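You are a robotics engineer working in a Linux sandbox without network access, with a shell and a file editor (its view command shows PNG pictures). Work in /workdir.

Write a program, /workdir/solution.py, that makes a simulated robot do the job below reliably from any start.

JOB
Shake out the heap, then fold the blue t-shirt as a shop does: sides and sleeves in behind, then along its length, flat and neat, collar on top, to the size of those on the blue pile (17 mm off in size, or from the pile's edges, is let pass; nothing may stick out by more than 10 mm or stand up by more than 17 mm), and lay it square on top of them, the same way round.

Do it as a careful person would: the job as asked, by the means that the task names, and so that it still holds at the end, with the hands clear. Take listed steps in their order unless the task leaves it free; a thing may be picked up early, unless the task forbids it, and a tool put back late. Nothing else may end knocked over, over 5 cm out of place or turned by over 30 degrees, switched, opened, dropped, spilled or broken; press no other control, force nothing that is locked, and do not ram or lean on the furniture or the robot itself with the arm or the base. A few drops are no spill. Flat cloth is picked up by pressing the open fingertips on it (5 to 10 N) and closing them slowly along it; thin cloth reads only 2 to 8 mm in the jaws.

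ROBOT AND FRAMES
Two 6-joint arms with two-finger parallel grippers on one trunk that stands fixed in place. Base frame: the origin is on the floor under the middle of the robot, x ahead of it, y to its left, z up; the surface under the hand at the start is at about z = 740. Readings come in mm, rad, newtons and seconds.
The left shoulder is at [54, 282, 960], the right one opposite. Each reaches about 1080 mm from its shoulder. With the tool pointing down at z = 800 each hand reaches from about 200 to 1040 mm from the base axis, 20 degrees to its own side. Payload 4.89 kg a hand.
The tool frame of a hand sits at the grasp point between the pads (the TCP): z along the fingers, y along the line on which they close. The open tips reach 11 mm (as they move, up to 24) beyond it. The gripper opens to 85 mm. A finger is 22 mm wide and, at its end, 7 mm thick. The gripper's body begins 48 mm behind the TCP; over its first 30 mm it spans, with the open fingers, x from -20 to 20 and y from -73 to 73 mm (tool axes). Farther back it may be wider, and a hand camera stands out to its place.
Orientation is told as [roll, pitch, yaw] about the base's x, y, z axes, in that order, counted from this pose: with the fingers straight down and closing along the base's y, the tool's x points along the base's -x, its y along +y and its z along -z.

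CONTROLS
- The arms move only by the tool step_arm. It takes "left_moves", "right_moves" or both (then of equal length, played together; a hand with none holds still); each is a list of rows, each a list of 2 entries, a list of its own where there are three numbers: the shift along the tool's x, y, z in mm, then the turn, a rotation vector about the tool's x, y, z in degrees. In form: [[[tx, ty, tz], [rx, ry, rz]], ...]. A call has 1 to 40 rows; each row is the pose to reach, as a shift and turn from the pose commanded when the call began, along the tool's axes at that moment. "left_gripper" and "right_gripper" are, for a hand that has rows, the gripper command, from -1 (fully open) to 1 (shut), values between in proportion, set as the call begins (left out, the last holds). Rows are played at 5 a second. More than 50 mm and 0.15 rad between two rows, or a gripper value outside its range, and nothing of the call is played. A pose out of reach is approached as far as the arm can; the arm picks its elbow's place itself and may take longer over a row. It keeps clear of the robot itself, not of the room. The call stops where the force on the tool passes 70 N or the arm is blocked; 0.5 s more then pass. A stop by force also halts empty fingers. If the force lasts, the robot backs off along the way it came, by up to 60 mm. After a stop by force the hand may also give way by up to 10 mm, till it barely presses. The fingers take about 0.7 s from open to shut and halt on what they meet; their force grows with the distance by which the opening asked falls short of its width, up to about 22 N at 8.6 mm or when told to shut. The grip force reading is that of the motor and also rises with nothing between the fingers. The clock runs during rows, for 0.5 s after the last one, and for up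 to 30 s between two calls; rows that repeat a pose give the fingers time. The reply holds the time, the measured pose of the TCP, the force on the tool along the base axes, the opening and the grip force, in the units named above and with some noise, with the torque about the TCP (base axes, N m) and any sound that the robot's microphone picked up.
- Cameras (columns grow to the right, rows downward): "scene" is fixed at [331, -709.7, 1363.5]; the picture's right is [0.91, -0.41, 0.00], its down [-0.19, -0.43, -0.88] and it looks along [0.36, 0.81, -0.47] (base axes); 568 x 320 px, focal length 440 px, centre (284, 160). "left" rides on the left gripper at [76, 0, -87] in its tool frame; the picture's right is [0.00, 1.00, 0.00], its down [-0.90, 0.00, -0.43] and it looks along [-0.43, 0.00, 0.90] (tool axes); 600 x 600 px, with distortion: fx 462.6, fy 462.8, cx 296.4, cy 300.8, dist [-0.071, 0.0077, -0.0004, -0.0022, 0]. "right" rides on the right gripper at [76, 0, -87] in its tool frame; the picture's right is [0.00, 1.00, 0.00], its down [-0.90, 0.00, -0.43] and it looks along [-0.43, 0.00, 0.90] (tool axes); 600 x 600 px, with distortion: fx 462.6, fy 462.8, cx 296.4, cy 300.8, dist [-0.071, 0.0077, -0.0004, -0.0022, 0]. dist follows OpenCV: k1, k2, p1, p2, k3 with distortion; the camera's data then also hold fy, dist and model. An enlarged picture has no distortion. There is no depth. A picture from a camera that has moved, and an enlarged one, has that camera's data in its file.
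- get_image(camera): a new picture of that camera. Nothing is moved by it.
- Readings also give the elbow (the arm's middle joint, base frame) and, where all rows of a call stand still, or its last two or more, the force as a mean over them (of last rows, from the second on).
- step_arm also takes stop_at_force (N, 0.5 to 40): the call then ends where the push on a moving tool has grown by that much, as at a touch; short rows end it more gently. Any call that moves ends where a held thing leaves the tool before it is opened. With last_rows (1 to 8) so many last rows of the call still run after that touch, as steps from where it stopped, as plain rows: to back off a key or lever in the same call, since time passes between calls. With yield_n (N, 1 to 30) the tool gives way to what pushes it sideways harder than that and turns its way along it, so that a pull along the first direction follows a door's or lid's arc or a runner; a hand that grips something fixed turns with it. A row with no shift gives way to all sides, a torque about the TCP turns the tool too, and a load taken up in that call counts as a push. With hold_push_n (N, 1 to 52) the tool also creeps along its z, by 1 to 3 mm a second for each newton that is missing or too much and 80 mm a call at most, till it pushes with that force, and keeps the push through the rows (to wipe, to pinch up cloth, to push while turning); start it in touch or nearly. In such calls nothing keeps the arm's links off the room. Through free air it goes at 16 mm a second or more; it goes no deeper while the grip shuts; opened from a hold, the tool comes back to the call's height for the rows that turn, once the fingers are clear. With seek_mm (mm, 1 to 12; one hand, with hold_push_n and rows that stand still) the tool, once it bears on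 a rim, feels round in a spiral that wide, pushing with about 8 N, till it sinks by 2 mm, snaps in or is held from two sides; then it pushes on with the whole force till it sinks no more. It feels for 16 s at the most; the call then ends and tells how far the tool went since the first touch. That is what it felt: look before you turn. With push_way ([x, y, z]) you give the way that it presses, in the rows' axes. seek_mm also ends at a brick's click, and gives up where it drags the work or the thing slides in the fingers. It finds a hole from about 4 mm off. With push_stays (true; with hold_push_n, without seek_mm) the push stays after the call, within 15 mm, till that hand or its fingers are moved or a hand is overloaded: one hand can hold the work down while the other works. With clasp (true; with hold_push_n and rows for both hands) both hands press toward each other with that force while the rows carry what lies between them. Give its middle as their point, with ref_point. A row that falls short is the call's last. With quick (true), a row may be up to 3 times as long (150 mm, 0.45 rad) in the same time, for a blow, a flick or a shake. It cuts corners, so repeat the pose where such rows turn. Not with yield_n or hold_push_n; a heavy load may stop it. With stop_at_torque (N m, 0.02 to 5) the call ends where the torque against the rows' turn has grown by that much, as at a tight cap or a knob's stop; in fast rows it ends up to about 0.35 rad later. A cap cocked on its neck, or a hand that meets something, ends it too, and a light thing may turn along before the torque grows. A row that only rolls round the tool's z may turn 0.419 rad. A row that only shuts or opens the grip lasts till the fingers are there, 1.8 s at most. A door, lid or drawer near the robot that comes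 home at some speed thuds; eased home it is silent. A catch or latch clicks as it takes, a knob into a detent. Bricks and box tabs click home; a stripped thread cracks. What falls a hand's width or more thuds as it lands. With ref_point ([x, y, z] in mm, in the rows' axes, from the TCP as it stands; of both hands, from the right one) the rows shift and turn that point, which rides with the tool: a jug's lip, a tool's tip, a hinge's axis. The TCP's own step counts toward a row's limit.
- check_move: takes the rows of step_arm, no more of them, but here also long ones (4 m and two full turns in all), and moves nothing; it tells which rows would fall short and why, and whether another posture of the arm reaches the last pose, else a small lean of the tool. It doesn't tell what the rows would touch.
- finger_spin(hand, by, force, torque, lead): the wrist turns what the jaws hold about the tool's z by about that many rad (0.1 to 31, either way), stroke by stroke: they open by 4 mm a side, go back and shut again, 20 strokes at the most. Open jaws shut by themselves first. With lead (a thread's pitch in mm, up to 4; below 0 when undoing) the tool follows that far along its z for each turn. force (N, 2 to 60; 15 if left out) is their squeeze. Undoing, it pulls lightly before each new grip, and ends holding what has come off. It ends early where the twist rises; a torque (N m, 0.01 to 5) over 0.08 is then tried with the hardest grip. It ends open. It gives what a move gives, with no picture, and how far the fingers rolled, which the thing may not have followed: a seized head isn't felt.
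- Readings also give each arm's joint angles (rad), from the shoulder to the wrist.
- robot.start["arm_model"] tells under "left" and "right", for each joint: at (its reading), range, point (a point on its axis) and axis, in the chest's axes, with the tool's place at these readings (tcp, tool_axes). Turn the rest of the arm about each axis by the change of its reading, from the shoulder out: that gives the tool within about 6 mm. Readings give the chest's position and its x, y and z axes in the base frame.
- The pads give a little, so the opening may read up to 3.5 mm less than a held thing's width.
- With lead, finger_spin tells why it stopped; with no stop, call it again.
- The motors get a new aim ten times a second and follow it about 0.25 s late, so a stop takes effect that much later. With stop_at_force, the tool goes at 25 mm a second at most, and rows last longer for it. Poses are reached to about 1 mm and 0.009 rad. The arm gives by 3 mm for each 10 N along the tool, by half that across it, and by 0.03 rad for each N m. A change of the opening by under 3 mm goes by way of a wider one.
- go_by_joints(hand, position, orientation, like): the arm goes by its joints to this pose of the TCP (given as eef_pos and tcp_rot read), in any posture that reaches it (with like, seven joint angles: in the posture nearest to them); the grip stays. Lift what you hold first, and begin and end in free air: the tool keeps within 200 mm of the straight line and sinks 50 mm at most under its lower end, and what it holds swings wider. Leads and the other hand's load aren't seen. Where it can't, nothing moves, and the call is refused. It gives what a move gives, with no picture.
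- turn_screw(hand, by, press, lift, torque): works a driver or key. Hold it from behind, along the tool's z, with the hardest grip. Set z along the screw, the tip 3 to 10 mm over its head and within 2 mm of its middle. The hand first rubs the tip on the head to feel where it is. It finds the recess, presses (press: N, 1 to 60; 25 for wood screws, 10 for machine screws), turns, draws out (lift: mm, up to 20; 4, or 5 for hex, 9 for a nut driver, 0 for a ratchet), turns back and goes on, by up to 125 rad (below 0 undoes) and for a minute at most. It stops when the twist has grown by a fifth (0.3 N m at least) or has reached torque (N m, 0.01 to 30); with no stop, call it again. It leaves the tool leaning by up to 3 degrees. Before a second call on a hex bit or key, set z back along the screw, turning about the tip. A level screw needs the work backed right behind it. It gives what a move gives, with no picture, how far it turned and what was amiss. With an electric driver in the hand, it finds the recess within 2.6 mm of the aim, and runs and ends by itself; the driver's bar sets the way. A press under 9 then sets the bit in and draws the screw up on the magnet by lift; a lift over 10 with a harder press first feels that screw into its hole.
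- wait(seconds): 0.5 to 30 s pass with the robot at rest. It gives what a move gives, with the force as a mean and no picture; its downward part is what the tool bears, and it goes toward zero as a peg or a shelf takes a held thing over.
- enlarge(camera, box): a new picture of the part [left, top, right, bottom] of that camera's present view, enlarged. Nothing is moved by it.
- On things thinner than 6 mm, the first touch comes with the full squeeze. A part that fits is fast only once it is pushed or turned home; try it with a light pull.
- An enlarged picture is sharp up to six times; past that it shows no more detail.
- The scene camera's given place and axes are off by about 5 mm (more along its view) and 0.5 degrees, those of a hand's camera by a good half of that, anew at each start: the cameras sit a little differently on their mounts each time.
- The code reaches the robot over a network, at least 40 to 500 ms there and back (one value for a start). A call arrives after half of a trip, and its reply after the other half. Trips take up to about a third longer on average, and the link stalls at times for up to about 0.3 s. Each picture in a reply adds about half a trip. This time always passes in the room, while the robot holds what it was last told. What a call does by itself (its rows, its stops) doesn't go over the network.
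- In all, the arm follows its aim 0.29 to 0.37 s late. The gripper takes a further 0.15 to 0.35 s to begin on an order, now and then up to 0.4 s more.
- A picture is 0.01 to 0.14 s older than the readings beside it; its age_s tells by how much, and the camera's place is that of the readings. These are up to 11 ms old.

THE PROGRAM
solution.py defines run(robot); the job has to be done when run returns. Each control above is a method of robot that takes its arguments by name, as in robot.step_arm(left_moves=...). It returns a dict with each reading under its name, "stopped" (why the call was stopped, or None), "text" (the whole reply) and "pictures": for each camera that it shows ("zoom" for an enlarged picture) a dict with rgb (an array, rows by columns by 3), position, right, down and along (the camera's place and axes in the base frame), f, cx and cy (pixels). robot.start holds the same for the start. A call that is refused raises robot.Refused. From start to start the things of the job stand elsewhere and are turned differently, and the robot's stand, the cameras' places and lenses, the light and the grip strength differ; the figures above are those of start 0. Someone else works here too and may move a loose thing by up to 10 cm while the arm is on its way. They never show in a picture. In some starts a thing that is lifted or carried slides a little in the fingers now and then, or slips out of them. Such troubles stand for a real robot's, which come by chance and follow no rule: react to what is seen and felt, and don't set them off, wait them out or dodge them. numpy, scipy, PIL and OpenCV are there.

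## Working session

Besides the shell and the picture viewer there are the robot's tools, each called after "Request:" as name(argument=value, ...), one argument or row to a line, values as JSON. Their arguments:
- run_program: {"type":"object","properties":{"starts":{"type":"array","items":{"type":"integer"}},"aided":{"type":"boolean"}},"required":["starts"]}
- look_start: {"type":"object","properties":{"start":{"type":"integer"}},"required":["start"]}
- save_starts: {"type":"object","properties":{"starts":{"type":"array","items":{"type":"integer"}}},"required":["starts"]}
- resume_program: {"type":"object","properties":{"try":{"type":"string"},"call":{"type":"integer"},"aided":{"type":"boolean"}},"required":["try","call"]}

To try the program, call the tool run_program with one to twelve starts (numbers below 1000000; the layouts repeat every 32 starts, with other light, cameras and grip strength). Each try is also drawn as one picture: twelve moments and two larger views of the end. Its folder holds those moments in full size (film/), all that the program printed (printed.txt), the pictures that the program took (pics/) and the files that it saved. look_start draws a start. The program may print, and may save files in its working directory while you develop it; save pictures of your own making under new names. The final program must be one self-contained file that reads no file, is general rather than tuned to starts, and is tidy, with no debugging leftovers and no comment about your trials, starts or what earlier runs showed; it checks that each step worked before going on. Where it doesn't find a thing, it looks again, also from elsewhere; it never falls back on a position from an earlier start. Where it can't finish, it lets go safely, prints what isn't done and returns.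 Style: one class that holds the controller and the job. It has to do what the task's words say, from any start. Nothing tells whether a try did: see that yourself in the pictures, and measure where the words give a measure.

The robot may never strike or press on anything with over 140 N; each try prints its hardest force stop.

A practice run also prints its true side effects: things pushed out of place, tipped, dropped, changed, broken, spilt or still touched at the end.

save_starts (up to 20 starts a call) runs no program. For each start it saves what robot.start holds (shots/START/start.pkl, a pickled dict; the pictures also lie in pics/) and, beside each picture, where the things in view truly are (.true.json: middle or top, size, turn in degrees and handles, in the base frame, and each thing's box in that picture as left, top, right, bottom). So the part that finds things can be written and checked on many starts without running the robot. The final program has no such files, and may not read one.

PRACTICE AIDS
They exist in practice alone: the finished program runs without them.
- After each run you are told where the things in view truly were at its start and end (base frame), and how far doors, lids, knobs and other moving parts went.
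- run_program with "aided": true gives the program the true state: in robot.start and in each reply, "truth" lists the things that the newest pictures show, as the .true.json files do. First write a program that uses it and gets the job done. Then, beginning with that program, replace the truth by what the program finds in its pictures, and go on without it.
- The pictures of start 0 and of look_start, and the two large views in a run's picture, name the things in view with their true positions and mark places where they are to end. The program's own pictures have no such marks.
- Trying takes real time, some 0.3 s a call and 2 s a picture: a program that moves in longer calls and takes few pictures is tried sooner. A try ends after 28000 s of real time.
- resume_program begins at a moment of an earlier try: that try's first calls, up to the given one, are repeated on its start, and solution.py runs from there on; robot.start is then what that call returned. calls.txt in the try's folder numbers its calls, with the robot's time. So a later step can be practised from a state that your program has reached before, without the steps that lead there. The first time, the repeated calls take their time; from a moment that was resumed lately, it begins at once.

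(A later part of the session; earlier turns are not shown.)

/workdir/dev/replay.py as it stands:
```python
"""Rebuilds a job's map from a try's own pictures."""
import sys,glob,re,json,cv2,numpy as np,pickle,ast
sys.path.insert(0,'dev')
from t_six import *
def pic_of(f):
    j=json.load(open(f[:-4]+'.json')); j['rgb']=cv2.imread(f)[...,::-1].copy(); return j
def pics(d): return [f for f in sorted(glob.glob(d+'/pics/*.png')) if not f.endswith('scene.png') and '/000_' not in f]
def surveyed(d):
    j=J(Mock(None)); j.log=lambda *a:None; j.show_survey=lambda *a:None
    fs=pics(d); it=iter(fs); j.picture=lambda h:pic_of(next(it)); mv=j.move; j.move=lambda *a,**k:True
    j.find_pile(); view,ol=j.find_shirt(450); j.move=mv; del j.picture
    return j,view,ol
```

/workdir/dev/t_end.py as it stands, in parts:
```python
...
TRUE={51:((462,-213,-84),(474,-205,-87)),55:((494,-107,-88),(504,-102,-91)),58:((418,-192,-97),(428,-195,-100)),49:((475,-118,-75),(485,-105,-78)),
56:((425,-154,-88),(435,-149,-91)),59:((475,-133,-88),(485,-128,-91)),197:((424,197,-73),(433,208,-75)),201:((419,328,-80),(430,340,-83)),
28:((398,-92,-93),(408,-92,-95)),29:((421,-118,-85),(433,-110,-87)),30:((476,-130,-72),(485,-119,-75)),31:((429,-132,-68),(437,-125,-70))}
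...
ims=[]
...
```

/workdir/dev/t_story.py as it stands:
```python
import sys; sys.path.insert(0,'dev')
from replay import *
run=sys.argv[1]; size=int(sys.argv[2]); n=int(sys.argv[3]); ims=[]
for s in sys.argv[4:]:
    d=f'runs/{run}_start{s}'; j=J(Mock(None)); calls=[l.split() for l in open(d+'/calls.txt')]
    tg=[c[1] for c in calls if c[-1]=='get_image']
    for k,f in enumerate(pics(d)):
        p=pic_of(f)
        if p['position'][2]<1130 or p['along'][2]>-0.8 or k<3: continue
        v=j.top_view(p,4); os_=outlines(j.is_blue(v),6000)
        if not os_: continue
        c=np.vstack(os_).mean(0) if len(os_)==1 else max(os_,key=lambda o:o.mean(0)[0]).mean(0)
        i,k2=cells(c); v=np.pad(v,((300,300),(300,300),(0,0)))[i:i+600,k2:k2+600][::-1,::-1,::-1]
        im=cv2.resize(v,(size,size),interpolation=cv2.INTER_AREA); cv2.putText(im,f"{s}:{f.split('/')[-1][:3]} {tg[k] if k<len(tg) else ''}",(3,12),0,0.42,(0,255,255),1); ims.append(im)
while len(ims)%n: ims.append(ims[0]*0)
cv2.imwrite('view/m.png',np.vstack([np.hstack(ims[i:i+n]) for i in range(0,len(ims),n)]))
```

Request:
run_program(
  starts=[224,226,227,230,231,234,237,238,241,242,246,251],
  aided=false,
)

```text
start 224: the program ran to its end; ended at 433 s after 183 calls; force stops 0; side effects: none; picture: runs/032_start224/film.png
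truly, at the start (base frame, mm): blue t-shirt middle [725.0, -27.0, 768.0], its own corners (two of the hem, then the upper outer ends) [[663.0, -6.0, 742.0], [687.0, -95.0, 742.0], [716.0, -124.0, 741.0], [686.0, 57.0, 741.0]], the middle of its top edge [824.0, -53.0, 742.0], 20% lying open; threaded spindle middle [394.0, 200.0, 796.0], turned 90.0 degrees; brass press cap middle [574.0, 175.0, 757.0], turned 90.0 degrees; press crank middle [484.0, 176.0, 765.0], turned -90.0 degrees; three-legged press stand middle [588.0, 325.0, 787.0], turned -90.0 degrees; steel piston middle [659.0, 180.0, 755.0], turned 90.0 degrees; wide-holed die middle [394.0, 279.0, 763.0], turned 90.0 degrees; folded blue t-shirt middle [406.0, -86.0, 771.0], turned -83.0 degrees; folded blue t-shirt middle [418.0, -76.0, 750.0], turned -85.0 degrees; wooden die board middle [394.0, 325.0, 758.0], turned -90.0 degrees; red tea towel middle [809.0, -342.0, 760.0], its own corners [[735.0, -352.0, 741.0], [830.0, -455.0, 741.0], [864.0, -275.0, 767.0], [818.0, -196.0, 741.0]], 19% lying open; fine-holed die middle [394.0, 361.0, 763.0], turned 90.0 degrees; brass thumb nut middle [474.0, 385.0, 747.0], turned 90.0 degrees; leaflet middle [833.0, 325.0, 873.0], turned -90.0 degrees; small steel saucer middle [509.0, 480.0, 745.0], turned 90.0 degrees
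truly, at the end (base frame, mm): blue t-shirt middle [394.0, -93.0, 795.0], its own corners (two of the hem, then the upper outer ends) [[493.0, -56.0, 786.0], [485.0, -110.0, 785.0], [414.0, -41.0, 795.0], [421.0, -146.0, 799.0]], the middle of its top edge [508.0, -76.0, 783.0], 26% lying open; three-legged press stand middle [588.0, 325.0, 787.0], turned -90.0 degrees

start 226: the program ran to its end; ended at 437 s after 217 calls; force stops 0; side effects: none; picture: runs/032_start226/film.png
truly, at the start (base frame, mm): blue t-shirt middle [785.0, -20.0, 768.0], its own corners (two of the hem, then the upper outer ends) [[724.0, 4.0, 742.0], [743.0, -85.0, 742.0], [771.0, -115.0, 741.0], [749.0, 67.0, 741.0]], the middle of its top edge [882.0, -51.0, 742.0], 20% lying open; threaded spindle middle [444.0, 200.0, 796.0], turned 90.0 degrees; folded blue t-shirt middle [462.0, -110.0, 771.0], turned -100.0 degrees; folded blue t-shirt middle [472.0, -113.0, 750.0], turned -103.0 degrees; press crank middle [534.0, 176.0, 765.0], turned -90.0 degrees; brass press cap middle [624.0, 175.0, 757.0], turned 90.0 degrees; three-legged press stand middle [638.0, 325.0, 787.0], turned -90.0 degrees; wide-holed die middle [444.0, 279.0, 763.0], turned 90.0 degrees; wooden die board middle [444.0, 325.0, 758.0], turned -90.0 degrees; fine-holed die middle [444.0, 361.0, 763.0], turned 90.0 degrees; steel piston middle [709.0, 180.0, 755.0], turned 90.0 degrees; brass thumb nut middle [524.0, 385.0, 747.0], turned 90.0 degrees; red tea towel middle [859.0, -342.0, 760.0], its own corners [[785.0, -352.0, 741.0], [880.0, -455.0, 741.0], [914.0, -275.0, 767.0], [868.0, -196.0, 741.0]], 19% lying open; star die middle [444.0, 443.0, 763.0], turned 90.0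 degrees; rice dough roll middle [559.0, 480.0, 771.0], turned 90.0 degrees; small steel saucer middle [559.0, 480.0, 745.0], turned 90.0 degrees
truly, at the end (base frame, mm): blue t-shirt middle [448.0, -111.0, 793.0], its own corners (two of the hem, then the upper outer ends) [[551.0, -90.0, 792.0], [529.0, -165.0, 789.0], [477.0, -69.0, 800.0], [473.0, -148.0, 790.0]], the middle of its top edge [568.0, -130.0, 786.0], 29% lying open

start 227: the program ran to its end; ended at 525 s after 258 calls; force stops 0; side effects: none; picture: runs/032_start227/film.png
truly, at the start (base frame, mm): blue t-shirt middle [713.0, 9.0, 768.0], its own corners (two of the hem, then the upper outer ends) [[653.0, 36.0, 742.0], [668.0, -55.0, 742.0], [694.0, -86.0, 741.0], [682.0, 97.0, 741.0]], the middle of its top edge [808.0, -27.0, 742.0], 20% lying open; three-legged press stand middle [588.0, 375.0, 787.0], turned -90.0 degrees; brass press cap middle [574.0, 225.0, 757.0], turned 90.0 degrees; steel piston middle [659.0, 230.0, 755.0], turned 90.0 degrees; press crank middle [484.0, 226.0, 765.0], turned -90.0 degrees; leaflet middle [833.0, 375.0, 873.0], turned -90.0 degrees; brass thumb nut middle [474.0, 435.0, 747.0], turned 90.0 degrees; rice dough roll middle [509.0, 530.0, 771.0], turned 90.0 degrees; red tea towel middle [809.0, -292.0, 760.0], its own corners [[735.0, -302.0, 741.0], [830.0, -405.0, 741.0], [864.0, -225.0, 767.0], [818.0, -146.0, 741.0]], 19% lying open; small steel saucer middle [509.0, 530.0, 745.0], turned 90.0 degrees; folded blue t-shirt middle [413.0, -64.0, 771.0], turned -92.0 degrees; folded blue t-shirt middle [423.0, -63.0, 750.0], turned -95.0 degrees
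truly, at the end (base frame, mm): blue t-shirt middle [407.0, -67.0, 795.0], its own corners (two of the hem, then the upper outer ends) [[502.0, -39.0, 795.0], [490.0, -98.0, 789.0], [439.0, -23.0, 795.0], [427.0, -83.0, 789.0]], the middle of its top edge [523.0, -90.0, 783.0], 28% lying open

start 230: the program ran to its end; ended at 372 s after 181 calls; force stops 0; side effects: none; picture: runs/032_start230/film.png
truly, at the start (base frame, mm): blue t-shirt middle [707.0, 97.0, 768.0], its own corners (two of the hem, then the upper outer ends) [[644.0, 115.0, 742.0], [673.0, 28.0, 742.0], [704.0, 1.0, 741.0], [663.0, 179.0, 741.0]], the middle of its top edge [807.0, 77.0, 742.0], 20% lying open; three-legged press stand middle [538.0, 475.0, 787.0], turned -90.0 degrees; brass press cap middle [524.0, 325.0, 757.0], turned 90.0 degrees; threaded spindle middle [344.0, 350.0, 796.0], turned 90.0 degrees; steel piston middle [609.0, 330.0, 755.0], turned 90.0 degrees; press crank middle [434.0, 326.0, 765.0], turned -90.0 degrees; red tea towel middle [759.0, -192.0, 760.0], its own corners [[685.0, -202.0, 741.0], [780.0, -305.0, 741.0], [814.0, -125.0, 767.0], [768.0, -46.0, 741.0]], 19% lying open; leaflet middle [783.0, 475.0, 873.0], turned -90.0 degrees; wide-holed die middle [344.0, 429.0, 763.0], turned 90.0 degrees; brass thumb nut middle [424.0, 535.0, 747.0], turned 90.0 degrees; fine-holed die middle [344.0, 511.0, 763.0], turned 90.0 degrees; wooden die board middle [344.0, 475.0, 758.0], turned -90.0 degrees; rice dough roll middle [459.0, 630.0, 771.0], turned 90.0 degrees; small steel saucer middle [459.0, 630.0, 745.0], turned 90.0 degrees; star die middle [344.0, 593.0, 763.0], turned 90.0 degrees; folded blue t-shirt middle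 [363.0, 32.0, 771.0], turned -89.0 degrees
truly, at the end (base frame, mm): blue t-shirt middle [352.0, 31.0, 794.0], its own corners (two of the hem, then the upper outer ends) [[451.0, 67.0, 787.0], [436.0, -13.0, 788.0], [365.0, 72.0, 799.0], [376.0, -26.0, 801.0]], the middle of its top edge [471.0, 33.0, 783.0], 27% lying open; three-legged press stand middle [538.0, 475.0, 787.0], turned -90.0 degrees; threaded spindle middle [344.0, 350.0, 796.0], turned 90.0 degrees; fine-holed die middle [344.0, 511.0, 763.0], turned 90.0 degrees; rice dough roll middle [459.0, 630.0, 771.0], turned 90.0 degrees; wide-holed die middle [344.0, 429.0, 763.0], turned 90.0 degrees; brass thumb nut middle [424.0, 535.0, 747.0], turned 90.0 degrees; star die middle [344.0, 593.0, 763.0], turned 90.0 degrees; wooden die board middle [344.0, 475.0, 758.0], turned -90.0 degrees; tiffin fork middle [406.0, 768.0, 811.0], turned -90.0 degrees; small steel saucer middle [459.0, 630.0, 745.0], turned 90.0 degrees; press crank middle [434.0, 326.0, 765.0], turned -90.0 degrees

start 231: the program ran to its end; ended at 363 s after 186 calls; force stops 0; side effects: none; picture: runs/032_start231/film.png
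truly, at the start (base frame, mm): blue t-shirt middle [678.0, 44.0, 768.0], its own corners (two of the hem, then the upper outer ends) [[615.0, 62.0, 742.0], [644.0, -25.0, 742.0], [674.0, -52.0, 741.0], [634.0, 126.0, 741.0]], the middle of its top edge [778.0, 24.0, 742.0], 20% lying open; steel piston middle [609.0, 280.0, 755.0], turned 90.0 degrees; leaflet middle [783.0, 425.0, 873.0], turned -90.0 degrees; brass press cap middle [524.0, 275.0, 757.0], turned 90.0 degrees; three-legged press stand middle [538.0, 425.0, 787.0], turned -90.0 degrees; press crank middle [434.0, 276.0, 765.0], turned -90.0 degrees; threaded spindle middle [344.0, 300.0, 796.0], turned 90.0 degrees; folded blue t-shirt middle [377.0, -8.0, 771.0], turned -80.0 degrees; brass thumb nut middle [424.0, 485.0, 747.0], turned 90.0 degrees; red tea towel middle [759.0, -242.0, 760.0], its own corners [[685.0, -252.0, 741.0], [780.0, -355.0, 741.0], [814.0, -175.0, 767.0], [768.0, -96.0, 741.0]], 19% lying open; wide-holed die middle [344.0, 379.0, 763.0], turned 90.0 degrees; folded blue t-shirt middle [388.0, 4.0, 750.0], turned -83.0 degrees; wooden die board middle [344.0, 425.0, 758.0], turned -90.0 degrees; rice dough roll middle [459.0, 580.0, 771.0], turned 90.0 degrees; fine-holed die middle [344.0, 461.0, 763.0], turned 90.0 degrees
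truly, at the end (base frame, mm): blue t-shirt middle [367.0, -12.0, 793.0], its own corners (two of the hem, then the upper outer ends) [[448.0, 16.0, 803.0], [467.0, -34.0, 792.0], [386.0, 42.0, 795.0], [422.0, -44.0, 791.0]], the middle of its top edge [479.0, 9.0, 783.0], 27% lying open; three-legged press stand middle [538.0, 425.0, 787.0], turned -90.0 degrees; rice dough roll middle [459.0, 580.0, 771.0], turned 90.0 degrees; tiffin fork middle [406.0, 718.0, 811.0], turned -90.0 degrees; fine-holed die middle [344.0, 461.0, 763.0], turned 90.0 degrees; star die middle [344.0, 543.0, 763.0], turned 90.0 degrees; brass thumb nut middle [424.0, 485.0, 747.0], turned 90.0 degrees; threaded spindle middle [344.0, 300.0, 796.0], turned 90.0 degrees; wide-holed die middle [344.0, 379.0, 763.0], turned 90.0 degrees; small steel saucer middle [459.0, 580.0, 745.0], turned 90.0 degrees; wooden die board middle [344.0, 425.0, 758.0], turned -90.0 degrees

start 234: the program ran to its end; ended at 927 s after 477 calls; force stops 0; side effects: none; picture: runs/032_start234/film.png
truly, at the start (base frame, mm): blue t-shirt middle [668.0, 106.0, 768.0], its own corners (two of the hem, then the upper outer ends) [[603.0, 114.0, 742.0], [644.0, 32.0, 742.0], [678.0, 10.0, 741.0], [612.0, 180.0, 741.0]], the middle of its top edge [769.0, 101.0, 742.0], 20% lying open; brass press cap middle [524.0, 325.0, 757.0], turned 90.0 degrees; three-legged press stand middle [538.0, 475.0, 787.0], turned -90.0 degrees; steel piston middle [609.0, 330.0, 755.0], turned 90.0 degrees; red tea towel middle [759.0, -192.0, 760.0], its own corners [[685.0, -202.0, 741.0], [780.0, -305.0, 741.0], [814.0, -125.0, 767.0], [768.0, -46.0, 741.0]], 19% lying open; press crank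 middle [434.0, 326.0, 765.0], turned -90.0 degrees; threaded spindle middle [344.0, 350.0, 796.0], turned 90.0 degrees; leaflet middle [783.0, 475.0, 873.0], turned -90.0 degrees; folded blue t-shirt middle [370.0, 79.0, 771.0], turned -87.0 degrees; wide-holed die middle [344.0, 429.0, 763.0], turned 90.0 degrees; folded blue t-shirt middle [382.0, 85.0, 750.0], turned -89.0 degrees; brass thumb nut middle [424.0, 535.0, 747.0], turned 90.0 degrees; wooden die board middle [344.0, 475.0, 758.0], turned -90.0 degrees; fine-holed die middle [344.0, 511.0, 763.0], turned 90.0 degrees
truly, at the end (base frame, mm): blue t-shirt middle [513.0, -347.0, 746.0], its own corners (two of the hem, then the upper outer ends) [[316.0, -201.0, 742.0], [355.0, -500.0, 742.0], [600.0, -500.0, 771.0], [575.0, -95.0, 741.0]], the middle of its top edge [478.0, -334.0, 746.0], 62% lying open; three-legged press stand middle [538.0, 475.0, 787.0], turned -90.0 degrees; threaded spindle middle [344.0, 350.0, 796.0], turned 90.0 degrees; fine-holed die middle [344.0, 511.0, 763.0], turned 90.0 degrees; rice dough roll middle [459.0, 630.0, 771.0], turned 90.0 degrees; wide-holed die middle [344.0, 429.0, 763.0], turned 90.0 degrees; brass thumb nut middle [424.0, 535.0, 747.0], turned 90.0 degrees; star die middle [344.0, 593.0, 763.0], turned 90.0 degrees; wooden die board middle [344.0, 475.0, 758.0], turned -90.0 degrees; tiffin fork middle [406.0, 768.0, 811.0], turned -90.0 degrees; small steel saucer middle [459.0, 630.0, 745.0], turned 90.0 degrees; press crank middle [434.0, 326.0, 765.0], turned -90.0 degrees
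The job is not done: the shirt would not lie flat.

start 237: the program ran to its end; ended at 1148 s after 504 calls; force stops 0; side effects: none; picture: runs/032_start237/film.png
truly, at the start (base frame, mm): blue t-shirt middle [687.0, -16.0, 768.0], its own corners (two of the hem, then the upper outer ends) [[623.0, -2.0, 742.0], [656.0, -88.0, 742.0], [688.0, -113.0, 741.0], [638.0, 63.0, 741.0]], the middle of its top edge [788.0, -31.0, 742.0], 21% lying open; leaflet middle [783.0, 375.0, 873.0], turned -90.0 degrees; three-legged press stand middle [538.0, 375.0, 787.0], turned -90.0 degrees; steel piston middle [609.0, 230.0, 755.0], turned 90.0 degrees; red tea towel middle [759.0, -292.0, 760.0], its own corners [[685.0, -302.0, 741.0], [780.0, -405.0, 741.0], [814.0, -225.0, 767.0], [768.0, -146.0, 741.0]], 19% lying open; folded blue t-shirt middle [378.0, -34.0, 771.0], turned -91.0 degrees; folded blue t-shirt middle [388.0, -32.0, 750.0], turned -93.0 degrees; yellow napkin middle [752.0, -577.0, 760.0], its own corners [[736.0, -508.0, 741.0], [795.0, -605.0, 741.0], [793.0, -666.0, 741.0], [668.0, -553.0, 741.0]], 23% lying open
truly, at the end (base frame, mm): blue t-shirt middle [423.0, -391.0, 749.0], its own corners (two of the hem, then the upper outer ends) [[591.0, -295.0, 742.0], [653.0, -446.0, 742.0], [397.0, -544.0, 741.0], [322.0, -302.0, 741.0]], the middle of its top edge [244.0, -412.0, 756.0], 63% lying open
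The job is not done: the shirt would not lie flat.

start 238: the program ran to its end; ended at 348 s after 180 calls; force stops 0; side effects: none; picture: runs/032_start238/film.png
truly, at the start (base frame, mm): blue t-shirt middle [755.0, 112.0, 768.0], its own corners (two of the hem, then the upper outer ends) [[693.0, 132.0, 742.0], [718.0, 44.0, 742.0], [748.0, 16.0, 741.0], [714.0, 196.0, 741.0]], the middle of its top edge [854.0, 89.0, 742.0], 21% lying open; three-legged press stand middle [638.0, 475.0, 787.0], turned -90.0 degrees; brass press cap middle [624.0, 325.0, 757.0], turned 90.0 degrees; press crank middle [534.0, 326.0, 765.0], turned -90.0 degrees; steel piston middle [709.0, 330.0, 755.0], turned 90.0 degrees; leaflet middle [883.0, 475.0, 873.0], turned -90.0 degrees; brass thumb nut middle [524.0, 535.0, 747.0], turned 90.0 degrees; wooden die board middle [444.0, 475.0, 758.0], turned -90.0 degrees; folded blue t-shirt middle [474.0, 84.0, 771.0], turned -104.0 degrees; rice dough roll middle [559.0, 630.0, 771.0], turned 90.0 degrees; folded blue t-shirt middle [484.0, 84.0, 750.0], turned -107.0 degrees
truly, at the end (base frame, mm): blue t-shirt middle [465.0, 81.0, 795.0], its own corners (two of the hem, then the upper outer ends) [[572.0, 88.0, 786.0], [528.0, 17.0, 788.0], [504.0, 112.0, 795.0], [475.0, 9.0, 793.0]], the middle of its top edge [581.0, 52.0, 786.0], 27% lying open; three-legged press stand middle [638.0, 475.0, 787.0], turned -90.0 degrees

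start 241: the program ran to its end; ended at 922 s after 441 calls; force stops 0; side effects: none; picture: runs/032_start241/film.png
truly, at the start (base frame, mm): blue t-shirt middle [781.0, -27.0, 768.0], its own corners (two of the hem, then the upper outer ends) [[718.0, -9.0, 742.0], [746.0, -97.0, 742.0], [776.0, -124.0, 741.0], [738.0, 55.0, 741.0]], the middle of its top edge [881.0, -49.0, 742.0], 20% lying open; threaded spindle middle [444.0, 200.0, 796.0], turned 90.0 degrees; press crank middle [534.0, 176.0, 765.0], turned -90.0 degrees; wide-holed die middle [444.0, 279.0, 763.0], turned 90.0 degrees; three-legged press stand middle [638.0, 325.0, 787.0], turned -90.0 degrees; brass press cap middle [624.0, 175.0, 757.0], turned 90.0 degrees; wooden die board middle [444.0, 325.0, 758.0], turned -90.0 degrees; fine-holed die middle [444.0, 361.0, 763.0], turned 90.0 degrees; brass thumb nut middle [524.0, 385.0, 747.0], turned 90.0 degrees; steel piston middle [709.0, 180.0, 755.0], turned 90.0 degrees; star die middle [444.0, 443.0, 763.0], turned 90.0 degrees; folded blue t-shirt middle [475.0, -118.0, 771.0], turned -75.0 degrees; rice dough roll middle [559.0, 480.0, 771.0], turned 90.0 degrees; folded blue t-shirt middle [485.0, -105.0, 750.0], turned -78.0 degrees; small steel saucer middle [559.0, 480.0, 745.0], turned 90.0 degrees; red tea towel middle [859.0, -341.0, 760.0], its own corners [[785.0, -351.0, 741.0], [880.0, -455.0, 741.0], [914.0, -275.0, 767.0], [868.0, -196.0, 741.0]], 19% lying open
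truly, at the end (base frame, mm): blue t-shirt middle [596.0, -493.0, 749.0], its own corners (two of the hem, then the upper outer ends) [[519.0, -401.0, 744.0], [649.0, -258.0, 743.0], [425.0, -422.0, 748.0], [739.0, -675.0, 752.0]], the middle of its top edge [540.0, -643.0, 742.0], 59% lying open; tiffin fork middle [506.0, 618.0, 811.0], turned -90.0 degrees; star die middle [444.0, 443.0, 763.0], turned 90.0 degrees; rice dough roll middle [559.0, 480.0, 771.0], turned 90.0 degrees; fine-holed die middle [444.0, 361.0, 763.0], turned 90.0 degrees; wooden cutlery block middle [474.0, 620.0, 758.0], turned -90.0 degrees; small steel saucer middle [559.0, 480.0, 745.0], turned 90.0 degrees; brass thumb nut middle [524.0, 385.0, 747.0], turned 90.0 degrees
The job is not done: the shirt would not lie flat.

start 242: the program ran to its end; ended at 426 s after 222 calls; force stops 0; side effects: none; picture: runs/032_start242/film.png
truly, at the start (base frame, mm): blue t-shirt middle [757.0, -67.0, 768.0], its own corners (two of the hem, then the upper outer ends) [[694.0, -50.0, 742.0], [724.0, -137.0, 742.0], [755.0, -164.0, 741.0], [712.0, 15.0, 741.0]], the middle of its top edge [857.0, -86.0, 742.0], 20% lying open; folded blue t-shirt middle [464.0, -134.0, 771.0], turned -87.0 degrees; brass press cap middle [624.0, 175.0, 757.0], turned 90.0 degrees; threaded spindle middle [444.0, 200.0, 796.0], turned 90.0 degrees; folded blue t-shirt middle [474.0, -128.0, 750.0], turned -90.0 degrees; press crank middle [534.0, 176.0, 765.0], turned -90.0 degrees; three-legged press stand middle [638.0, 325.0, 787.0], turned -90.0 degrees; steel piston middle [709.0, 180.0, 755.0], turned 90.0 degrees; wide-holed die middle [444.0, 279.0, 763.0], turned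 90.0 degrees; leaflet middle [883.0, 325.0, 873.0], turned -90.0 degrees; wooden die board middle [444.0, 325.0, 758.0], turned -90.0 degrees; brass thumb nut middle [524.0, 385.0, 747.0], turned 90.0 degrees; fine-holed die middle [444.0, 361.0, 763.0], turned 90.0 degrees
truly, at the end (base frame, mm): blue t-shirt middle [447.0, -134.0, 793.0], its own corners (two of the hem, then the upper outer ends) [[552.0, -100.0, 792.0], [544.0, -161.0, 793.0], [473.0, -91.0, 795.0], [473.0, -166.0, 793.0]], the middle of its top edge [561.0, -128.0, 794.0], 27% lying open; tiffin fork middle [506.0, 618.0, 811.0], turned -90.0 degrees; star die middle [444.0, 443.0, 763.0], turned 90.0 degrees; rice dough roll middle [559.0, 480.0, 771.0], turned 90.0 degrees; fine-holed die middle [444.0, 361.0, 763.0], turned 90.0 degrees; wooden cutlery block middle [474.0, 620.0, 758.0], turned -90.0 degrees; small steel saucer middle [559.0, 480.0, 745.0], turned 90.0 degrees; brass thumb nut middle [524.0, 385.0, 747.0], turned 90.0 degrees

start 246: the program ran to its end; ended at 409 s after 183 calls; force stops 0; side effects: none; picture: runs/032_start246/film.png
truly, at the start (base frame, mm): blue t-shirt middle [728.0, 90.0, 768.0], its own corners (two of the hem, then the upper outer ends) [[667.0, 112.0, 742.0], [689.0, 23.0, 742.0], [717.0, -6.0, 741.0], [691.0, 175.0, 741.0]], the middle of its top edge [826.0, 62.0, 742.0], 20% lying open; three-legged press stand middle [588.0, 475.0, 787.0], turned -90.0 degrees; threaded spindle middle [394.0, 350.0, 796.0], turned 90.0 degrees; brass press cap middle [574.0, 325.0, 757.0], turned 90.0 degrees; press crank middle [484.0, 326.0, 765.0], turned -90.0 degrees; wide-holed die middle [394.0, 429.0, 763.0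], turned 90.0 degrees; steel piston middle [659.0, 330.0, 755.0], turned 90.0 degrees; brass thumb nut middle [474.0, 535.0, 747.0], turned 90.0 degrees; fine-holed die middle [394.0, 511.0, 763.0], turned 90.0 degrees; wooden die board middle [394.0, 475.0, 758.0], turned -90.0 degrees; leaflet middle [833.0, 475.0, 873.0], turned -90.0 degrees; rice dough roll middle [509.0, 630.0, 771.0], turned 90.0 degrees; folded blue t-shirt middle [427.0, 8.0, 771.0], turned -78.0 degrees; star die middle [394.0, 593.0, 763.0], turned 90.0 degrees; small steel saucer middle [509.0, 630.0, 745.0], turned 90.0 degrees; folded blue t-shirt middle [437.0, 21.0, 750.0], turned -81.0 degrees
truly, at the end (base frame, mm): blue t-shirt middle [412.0, 6.0, 794.0], its own corners (two of the hem, then the upper outer ends) [[512.0, 27.0, 791.0], [501.0, -44.0, 785.0], [413.0, 59.0, 795.0], [441.0, -56.0, 793.0]], the middle of its top edge [531.0, 50.0, 783.0], 26% lying open; threaded spindle middle [394.0, 350.0, 796.0], turned 90.0 degrees; fine-holed die middle [394.0, 511.0, 763.0], turned 90.0 degrees; three-legged press stand middle [588.0, 475.0, 787.0], turned -90.0 degrees; wide-holed die middle [394.0, 429.0, 763.0], turned 90.0 degrees; star die middle [394.0, 593.0, 763.0], turned 90.0 degrees; brass thumb nut middle [474.0, 535.0, 747.0], turned 90.0 degrees; wooden die board middle [394.0, 475.0, 758.0], turned -90.0 degrees; rice dough roll middle [509.0, 630.0, 771.0], turned 90.0 degrees; tiffin fork middle [456.0, 768.0, 811.0], turned -90.0 degrees; small steel saucer middle [509.0, 630.0, 745.0], turned 90.0 degrees; press crank middle [484.0, 326.0, 765.0], turned -90.0 degrees

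start 251: the program ran to its end; ended at 419 s after 184 calls; force stops 0; side effects: none; picture: runs/032_start251/film.png
truly, at the start (base frame, mm): blue t-shirt middle [791.0, -22.0, 768.0], its own corners (two of the hem, then the upper outer ends) [[730.0, 4.0, 742.0], [748.0, -86.0, 742.0], [775.0, -117.0, 741.0], [757.0, 65.0, 741.0]], the middle of its top edge [887.0, -54.0, 742.0], 20% lying open; three-legged press stand middle [638.0, 325.0, 787.0], turned -90.0 degrees; brass press cap middle [624.0, 175.0, 757.0], turned 90.0 degrees; threaded spindle middle [444.0, 200.0, 796.0], turned 90.0 degrees; press crank middle [534.0, 176.0, 765.0], turned -90.0 degrees; steel piston middle [709.0, 180.0, 755.0], turned 90.0 degrees; wide-holed die middle [444.0, 279.0, 763.0], turned 90.0 degrees; brass thumb nut middle [524.0, 385.0, 747.0], turned 90.0 degrees; wooden die board middle [444.0, 325.0, 758.0], turned -90.0 degrees; fine-holed die middle [444.0, 361.0, 763.0], turned 90.0 degrees; leaflet middle [883.0, 325.0, 873.0], turned -90.0 degrees; rice dough roll middle [559.0, 480.0, 771.0], turned 90.0 degrees; folded blue t-shirt middle [475.0, -133.0, 771.0], turned -88.0 degrees; star die middle [444.0, 443.0, 763.0], turned 90.0 degrees; small steel saucer middle [559.0, 480.0, 745.0], turned 90.0 degrees; folded blue t-shirt middle [485.0, -128.0, 750.0], turned -91.0 degrees
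truly, at the end (base frame, mm): blue t-shirt middle [462.0, -132.0, 794.0], its own corners (two of the hem, then the upper outer ends) [[571.0, -114.0, 783.0], [545.0, -166.0, 791.0], [472.0, -79.0, 795.0], [498.0, -196.0, 791.0]], the middle of its top edge [585.0, -118.0, 783.0], 26% lying open; tiffin fork middle [506.0, 618.0, 811.0], turned -90.0 degrees; star die middle [444.0, 443.0, 763.0], turned 90.0 degrees; rice dough roll middle [559.0, 480.0, 771.0], turned 90.0 degrees; fine-holed die middle [444.0, 361.0, 763.0], turned 90.0 degrees; wooden cutlery block middle [474.0, 620.0, 758.0], turned -90.0 degrees; small steel saucer middle [559.0, 480.0, 745.0], turned 90.0 degrees; brass thumb nut middle [524.0, 385.0, 747.0], turned 90.0 degrees
```

```bash
cd /workdir; cat > dev/true_more.py <<'EOF'
TRUE.update({224:((406,-86,-83),(418,-76,-85)),226:((462,-110,-100),(472,-113,-103)),227:((413,-64,-92),(423,-63,-95)),230:((363,32,-89),(373,37,-92)),
231:((377,-8,-80),(388,4,-83)),234:((370,79,-87),(382,85,-89)),237:((378,-34,-91),(388,-32,-93)),238:((474,84,-104),(484,84,-107)),241:((475,-118,-75),(485,-105,-78)),
242:((464,-134,-87),(474,-128,-90)),246:((427,8,-78),(437,21,-81)),251:((475,-133,-88),(485,-128,-91))})
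EOF
for s in 234 237 241; do (sed "s#view/m.png#view/s$s.png#" dev/t_story.py > /tmp/st$s.py; python3 /tmp/st$s.py 032 225 7 $s) & done; (python3 dev/t_end2.py 032 224 226 227 230 231 238 242 246 251 | grep -v "^$"; python3 -c "
import cv2,numpy as np
m=cv2.imread('view/m.png')[400:]; ims=[m[:,i*400:(i+1)*400] for i in range(9)]+[m[:,:400]*0]
cv2.imwrite('view/e1.png',cv2.resize(np.vstack([np.hstack(ims[:5]),np.hstack(ims[5:])]),None,fx=.8,fy=.8,interpolation=cv2.INTER_AREA))") ; wait
```

```text
    RESULT edges [ 0.1 -7. ] [ 0.6 -0.3] bulge 2.6 proud 3.7 width 174.7
224 ['182'] 220 pile err [1.1 0.2] 0.5 pile u -109.0 107.0 v -88.0 90.0 | packet u -115.0 111.0 v -93.0 85.0 turn -0.7 shift [-1.  0.] excess -2.7
    RESULT edges [-7.1  5.7] [13.5  4.4] bulge 3.4 proud 15.7 width 192.1
226 ['179', '218'] 255 pile err [10.5  0.5] 0.7 pile u -127.0 119.0 v -94.0 108.0 | packet u -127.0 104.0 v -97.0 100.0 turn 2.2 shift [-13.   1.] excess 2.7
    RESULT edges [ 7.2 -4.3] [-2.2  4. ] bulge 4.4 proud 8.4 width 181.7
227 ['261'] 298 pile err [0.8 2.7] -0.0 pile u -110.0 109.0 v -89.0 92.0 | packet u -112.0 118.0 v -99.0 88.0 turn -4.1 shift [ 7. -4.] excess -4.6
    RESULT edges [ 7.6 -2.8] [ 0.1 -1. ] bulge 4.5 proud 7.6 width 178.2
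230 ['176'] 216 pile err [-1.8 -3.9] 0.1 pile u -109.0 109.0 v -89.0 91.0 | packet u -113.0 119.0 v -94.0 93.0 turn -2.1 shift [8. 0.] excess -5.4
    RESULT edges [1.7 0.6] [1.2 1.1] bulge 3.2 proud 3.8 width 183.8
231 ['180'] 219 pile err [-3.9 -1.3] 0.1 pile u -109.0 107.0 v -88.0 90.0 | packet u -113.0 113.0 v -95.0 95.0 turn 0.9 shift [ 1. -0.] excess -6.8
    RESULT edges [10.2 -5.4] [-1.8  3. ] bulge 5.0 proud 10.2 width 179.6
238 ['173'] 212 pile err [ 2.4 -1.6] 0.2 pile u -109.0 108.0 v -88.0 91.0 | packet u -113.0 121.0 v -99.0 90.0 turn -3.1 shift [10. -3.] excess -2.8
    RESULT edges [-1.9  7.4] [8.2 4.4] bulge 4.7 proud 12.2 width 193.8
242 ['219'] 257 pile err [-5.2  1.2] -0.4 pile u -110.0 111.0 v -90.0 93.0 | packet u -121.0 109.0 v -97.0 103.0 turn 0.3 shift [-8.  3.] excess -0.8
    RESULT edges [10.2 -0.9] [-0.  -4.3] bulge 3.4 proud 10.2 width 176.7
246 ['181'] 219 pile err [-1.1 -4.9] 0.3 pile u -110.0 109.0 v -89.0 92.0 | packet u -113.0 121.0 v -89.0 93.0 turn 0.6 shift [10.  0.] excess -2.8
    RESULT edges [7.6 2.2] [ 1.5 -7. ] bulge 5.8 proud 7.6 width 177.2
251 ['182'] 221 pile err [-1.6 -2. ] -0.2 pile u -110.0 110.0 v -90.0 92.0 | packet u -116.0 119.0 v -90.0 94.0 turn 0.2 shift [6. 2.] excess -4.2
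```

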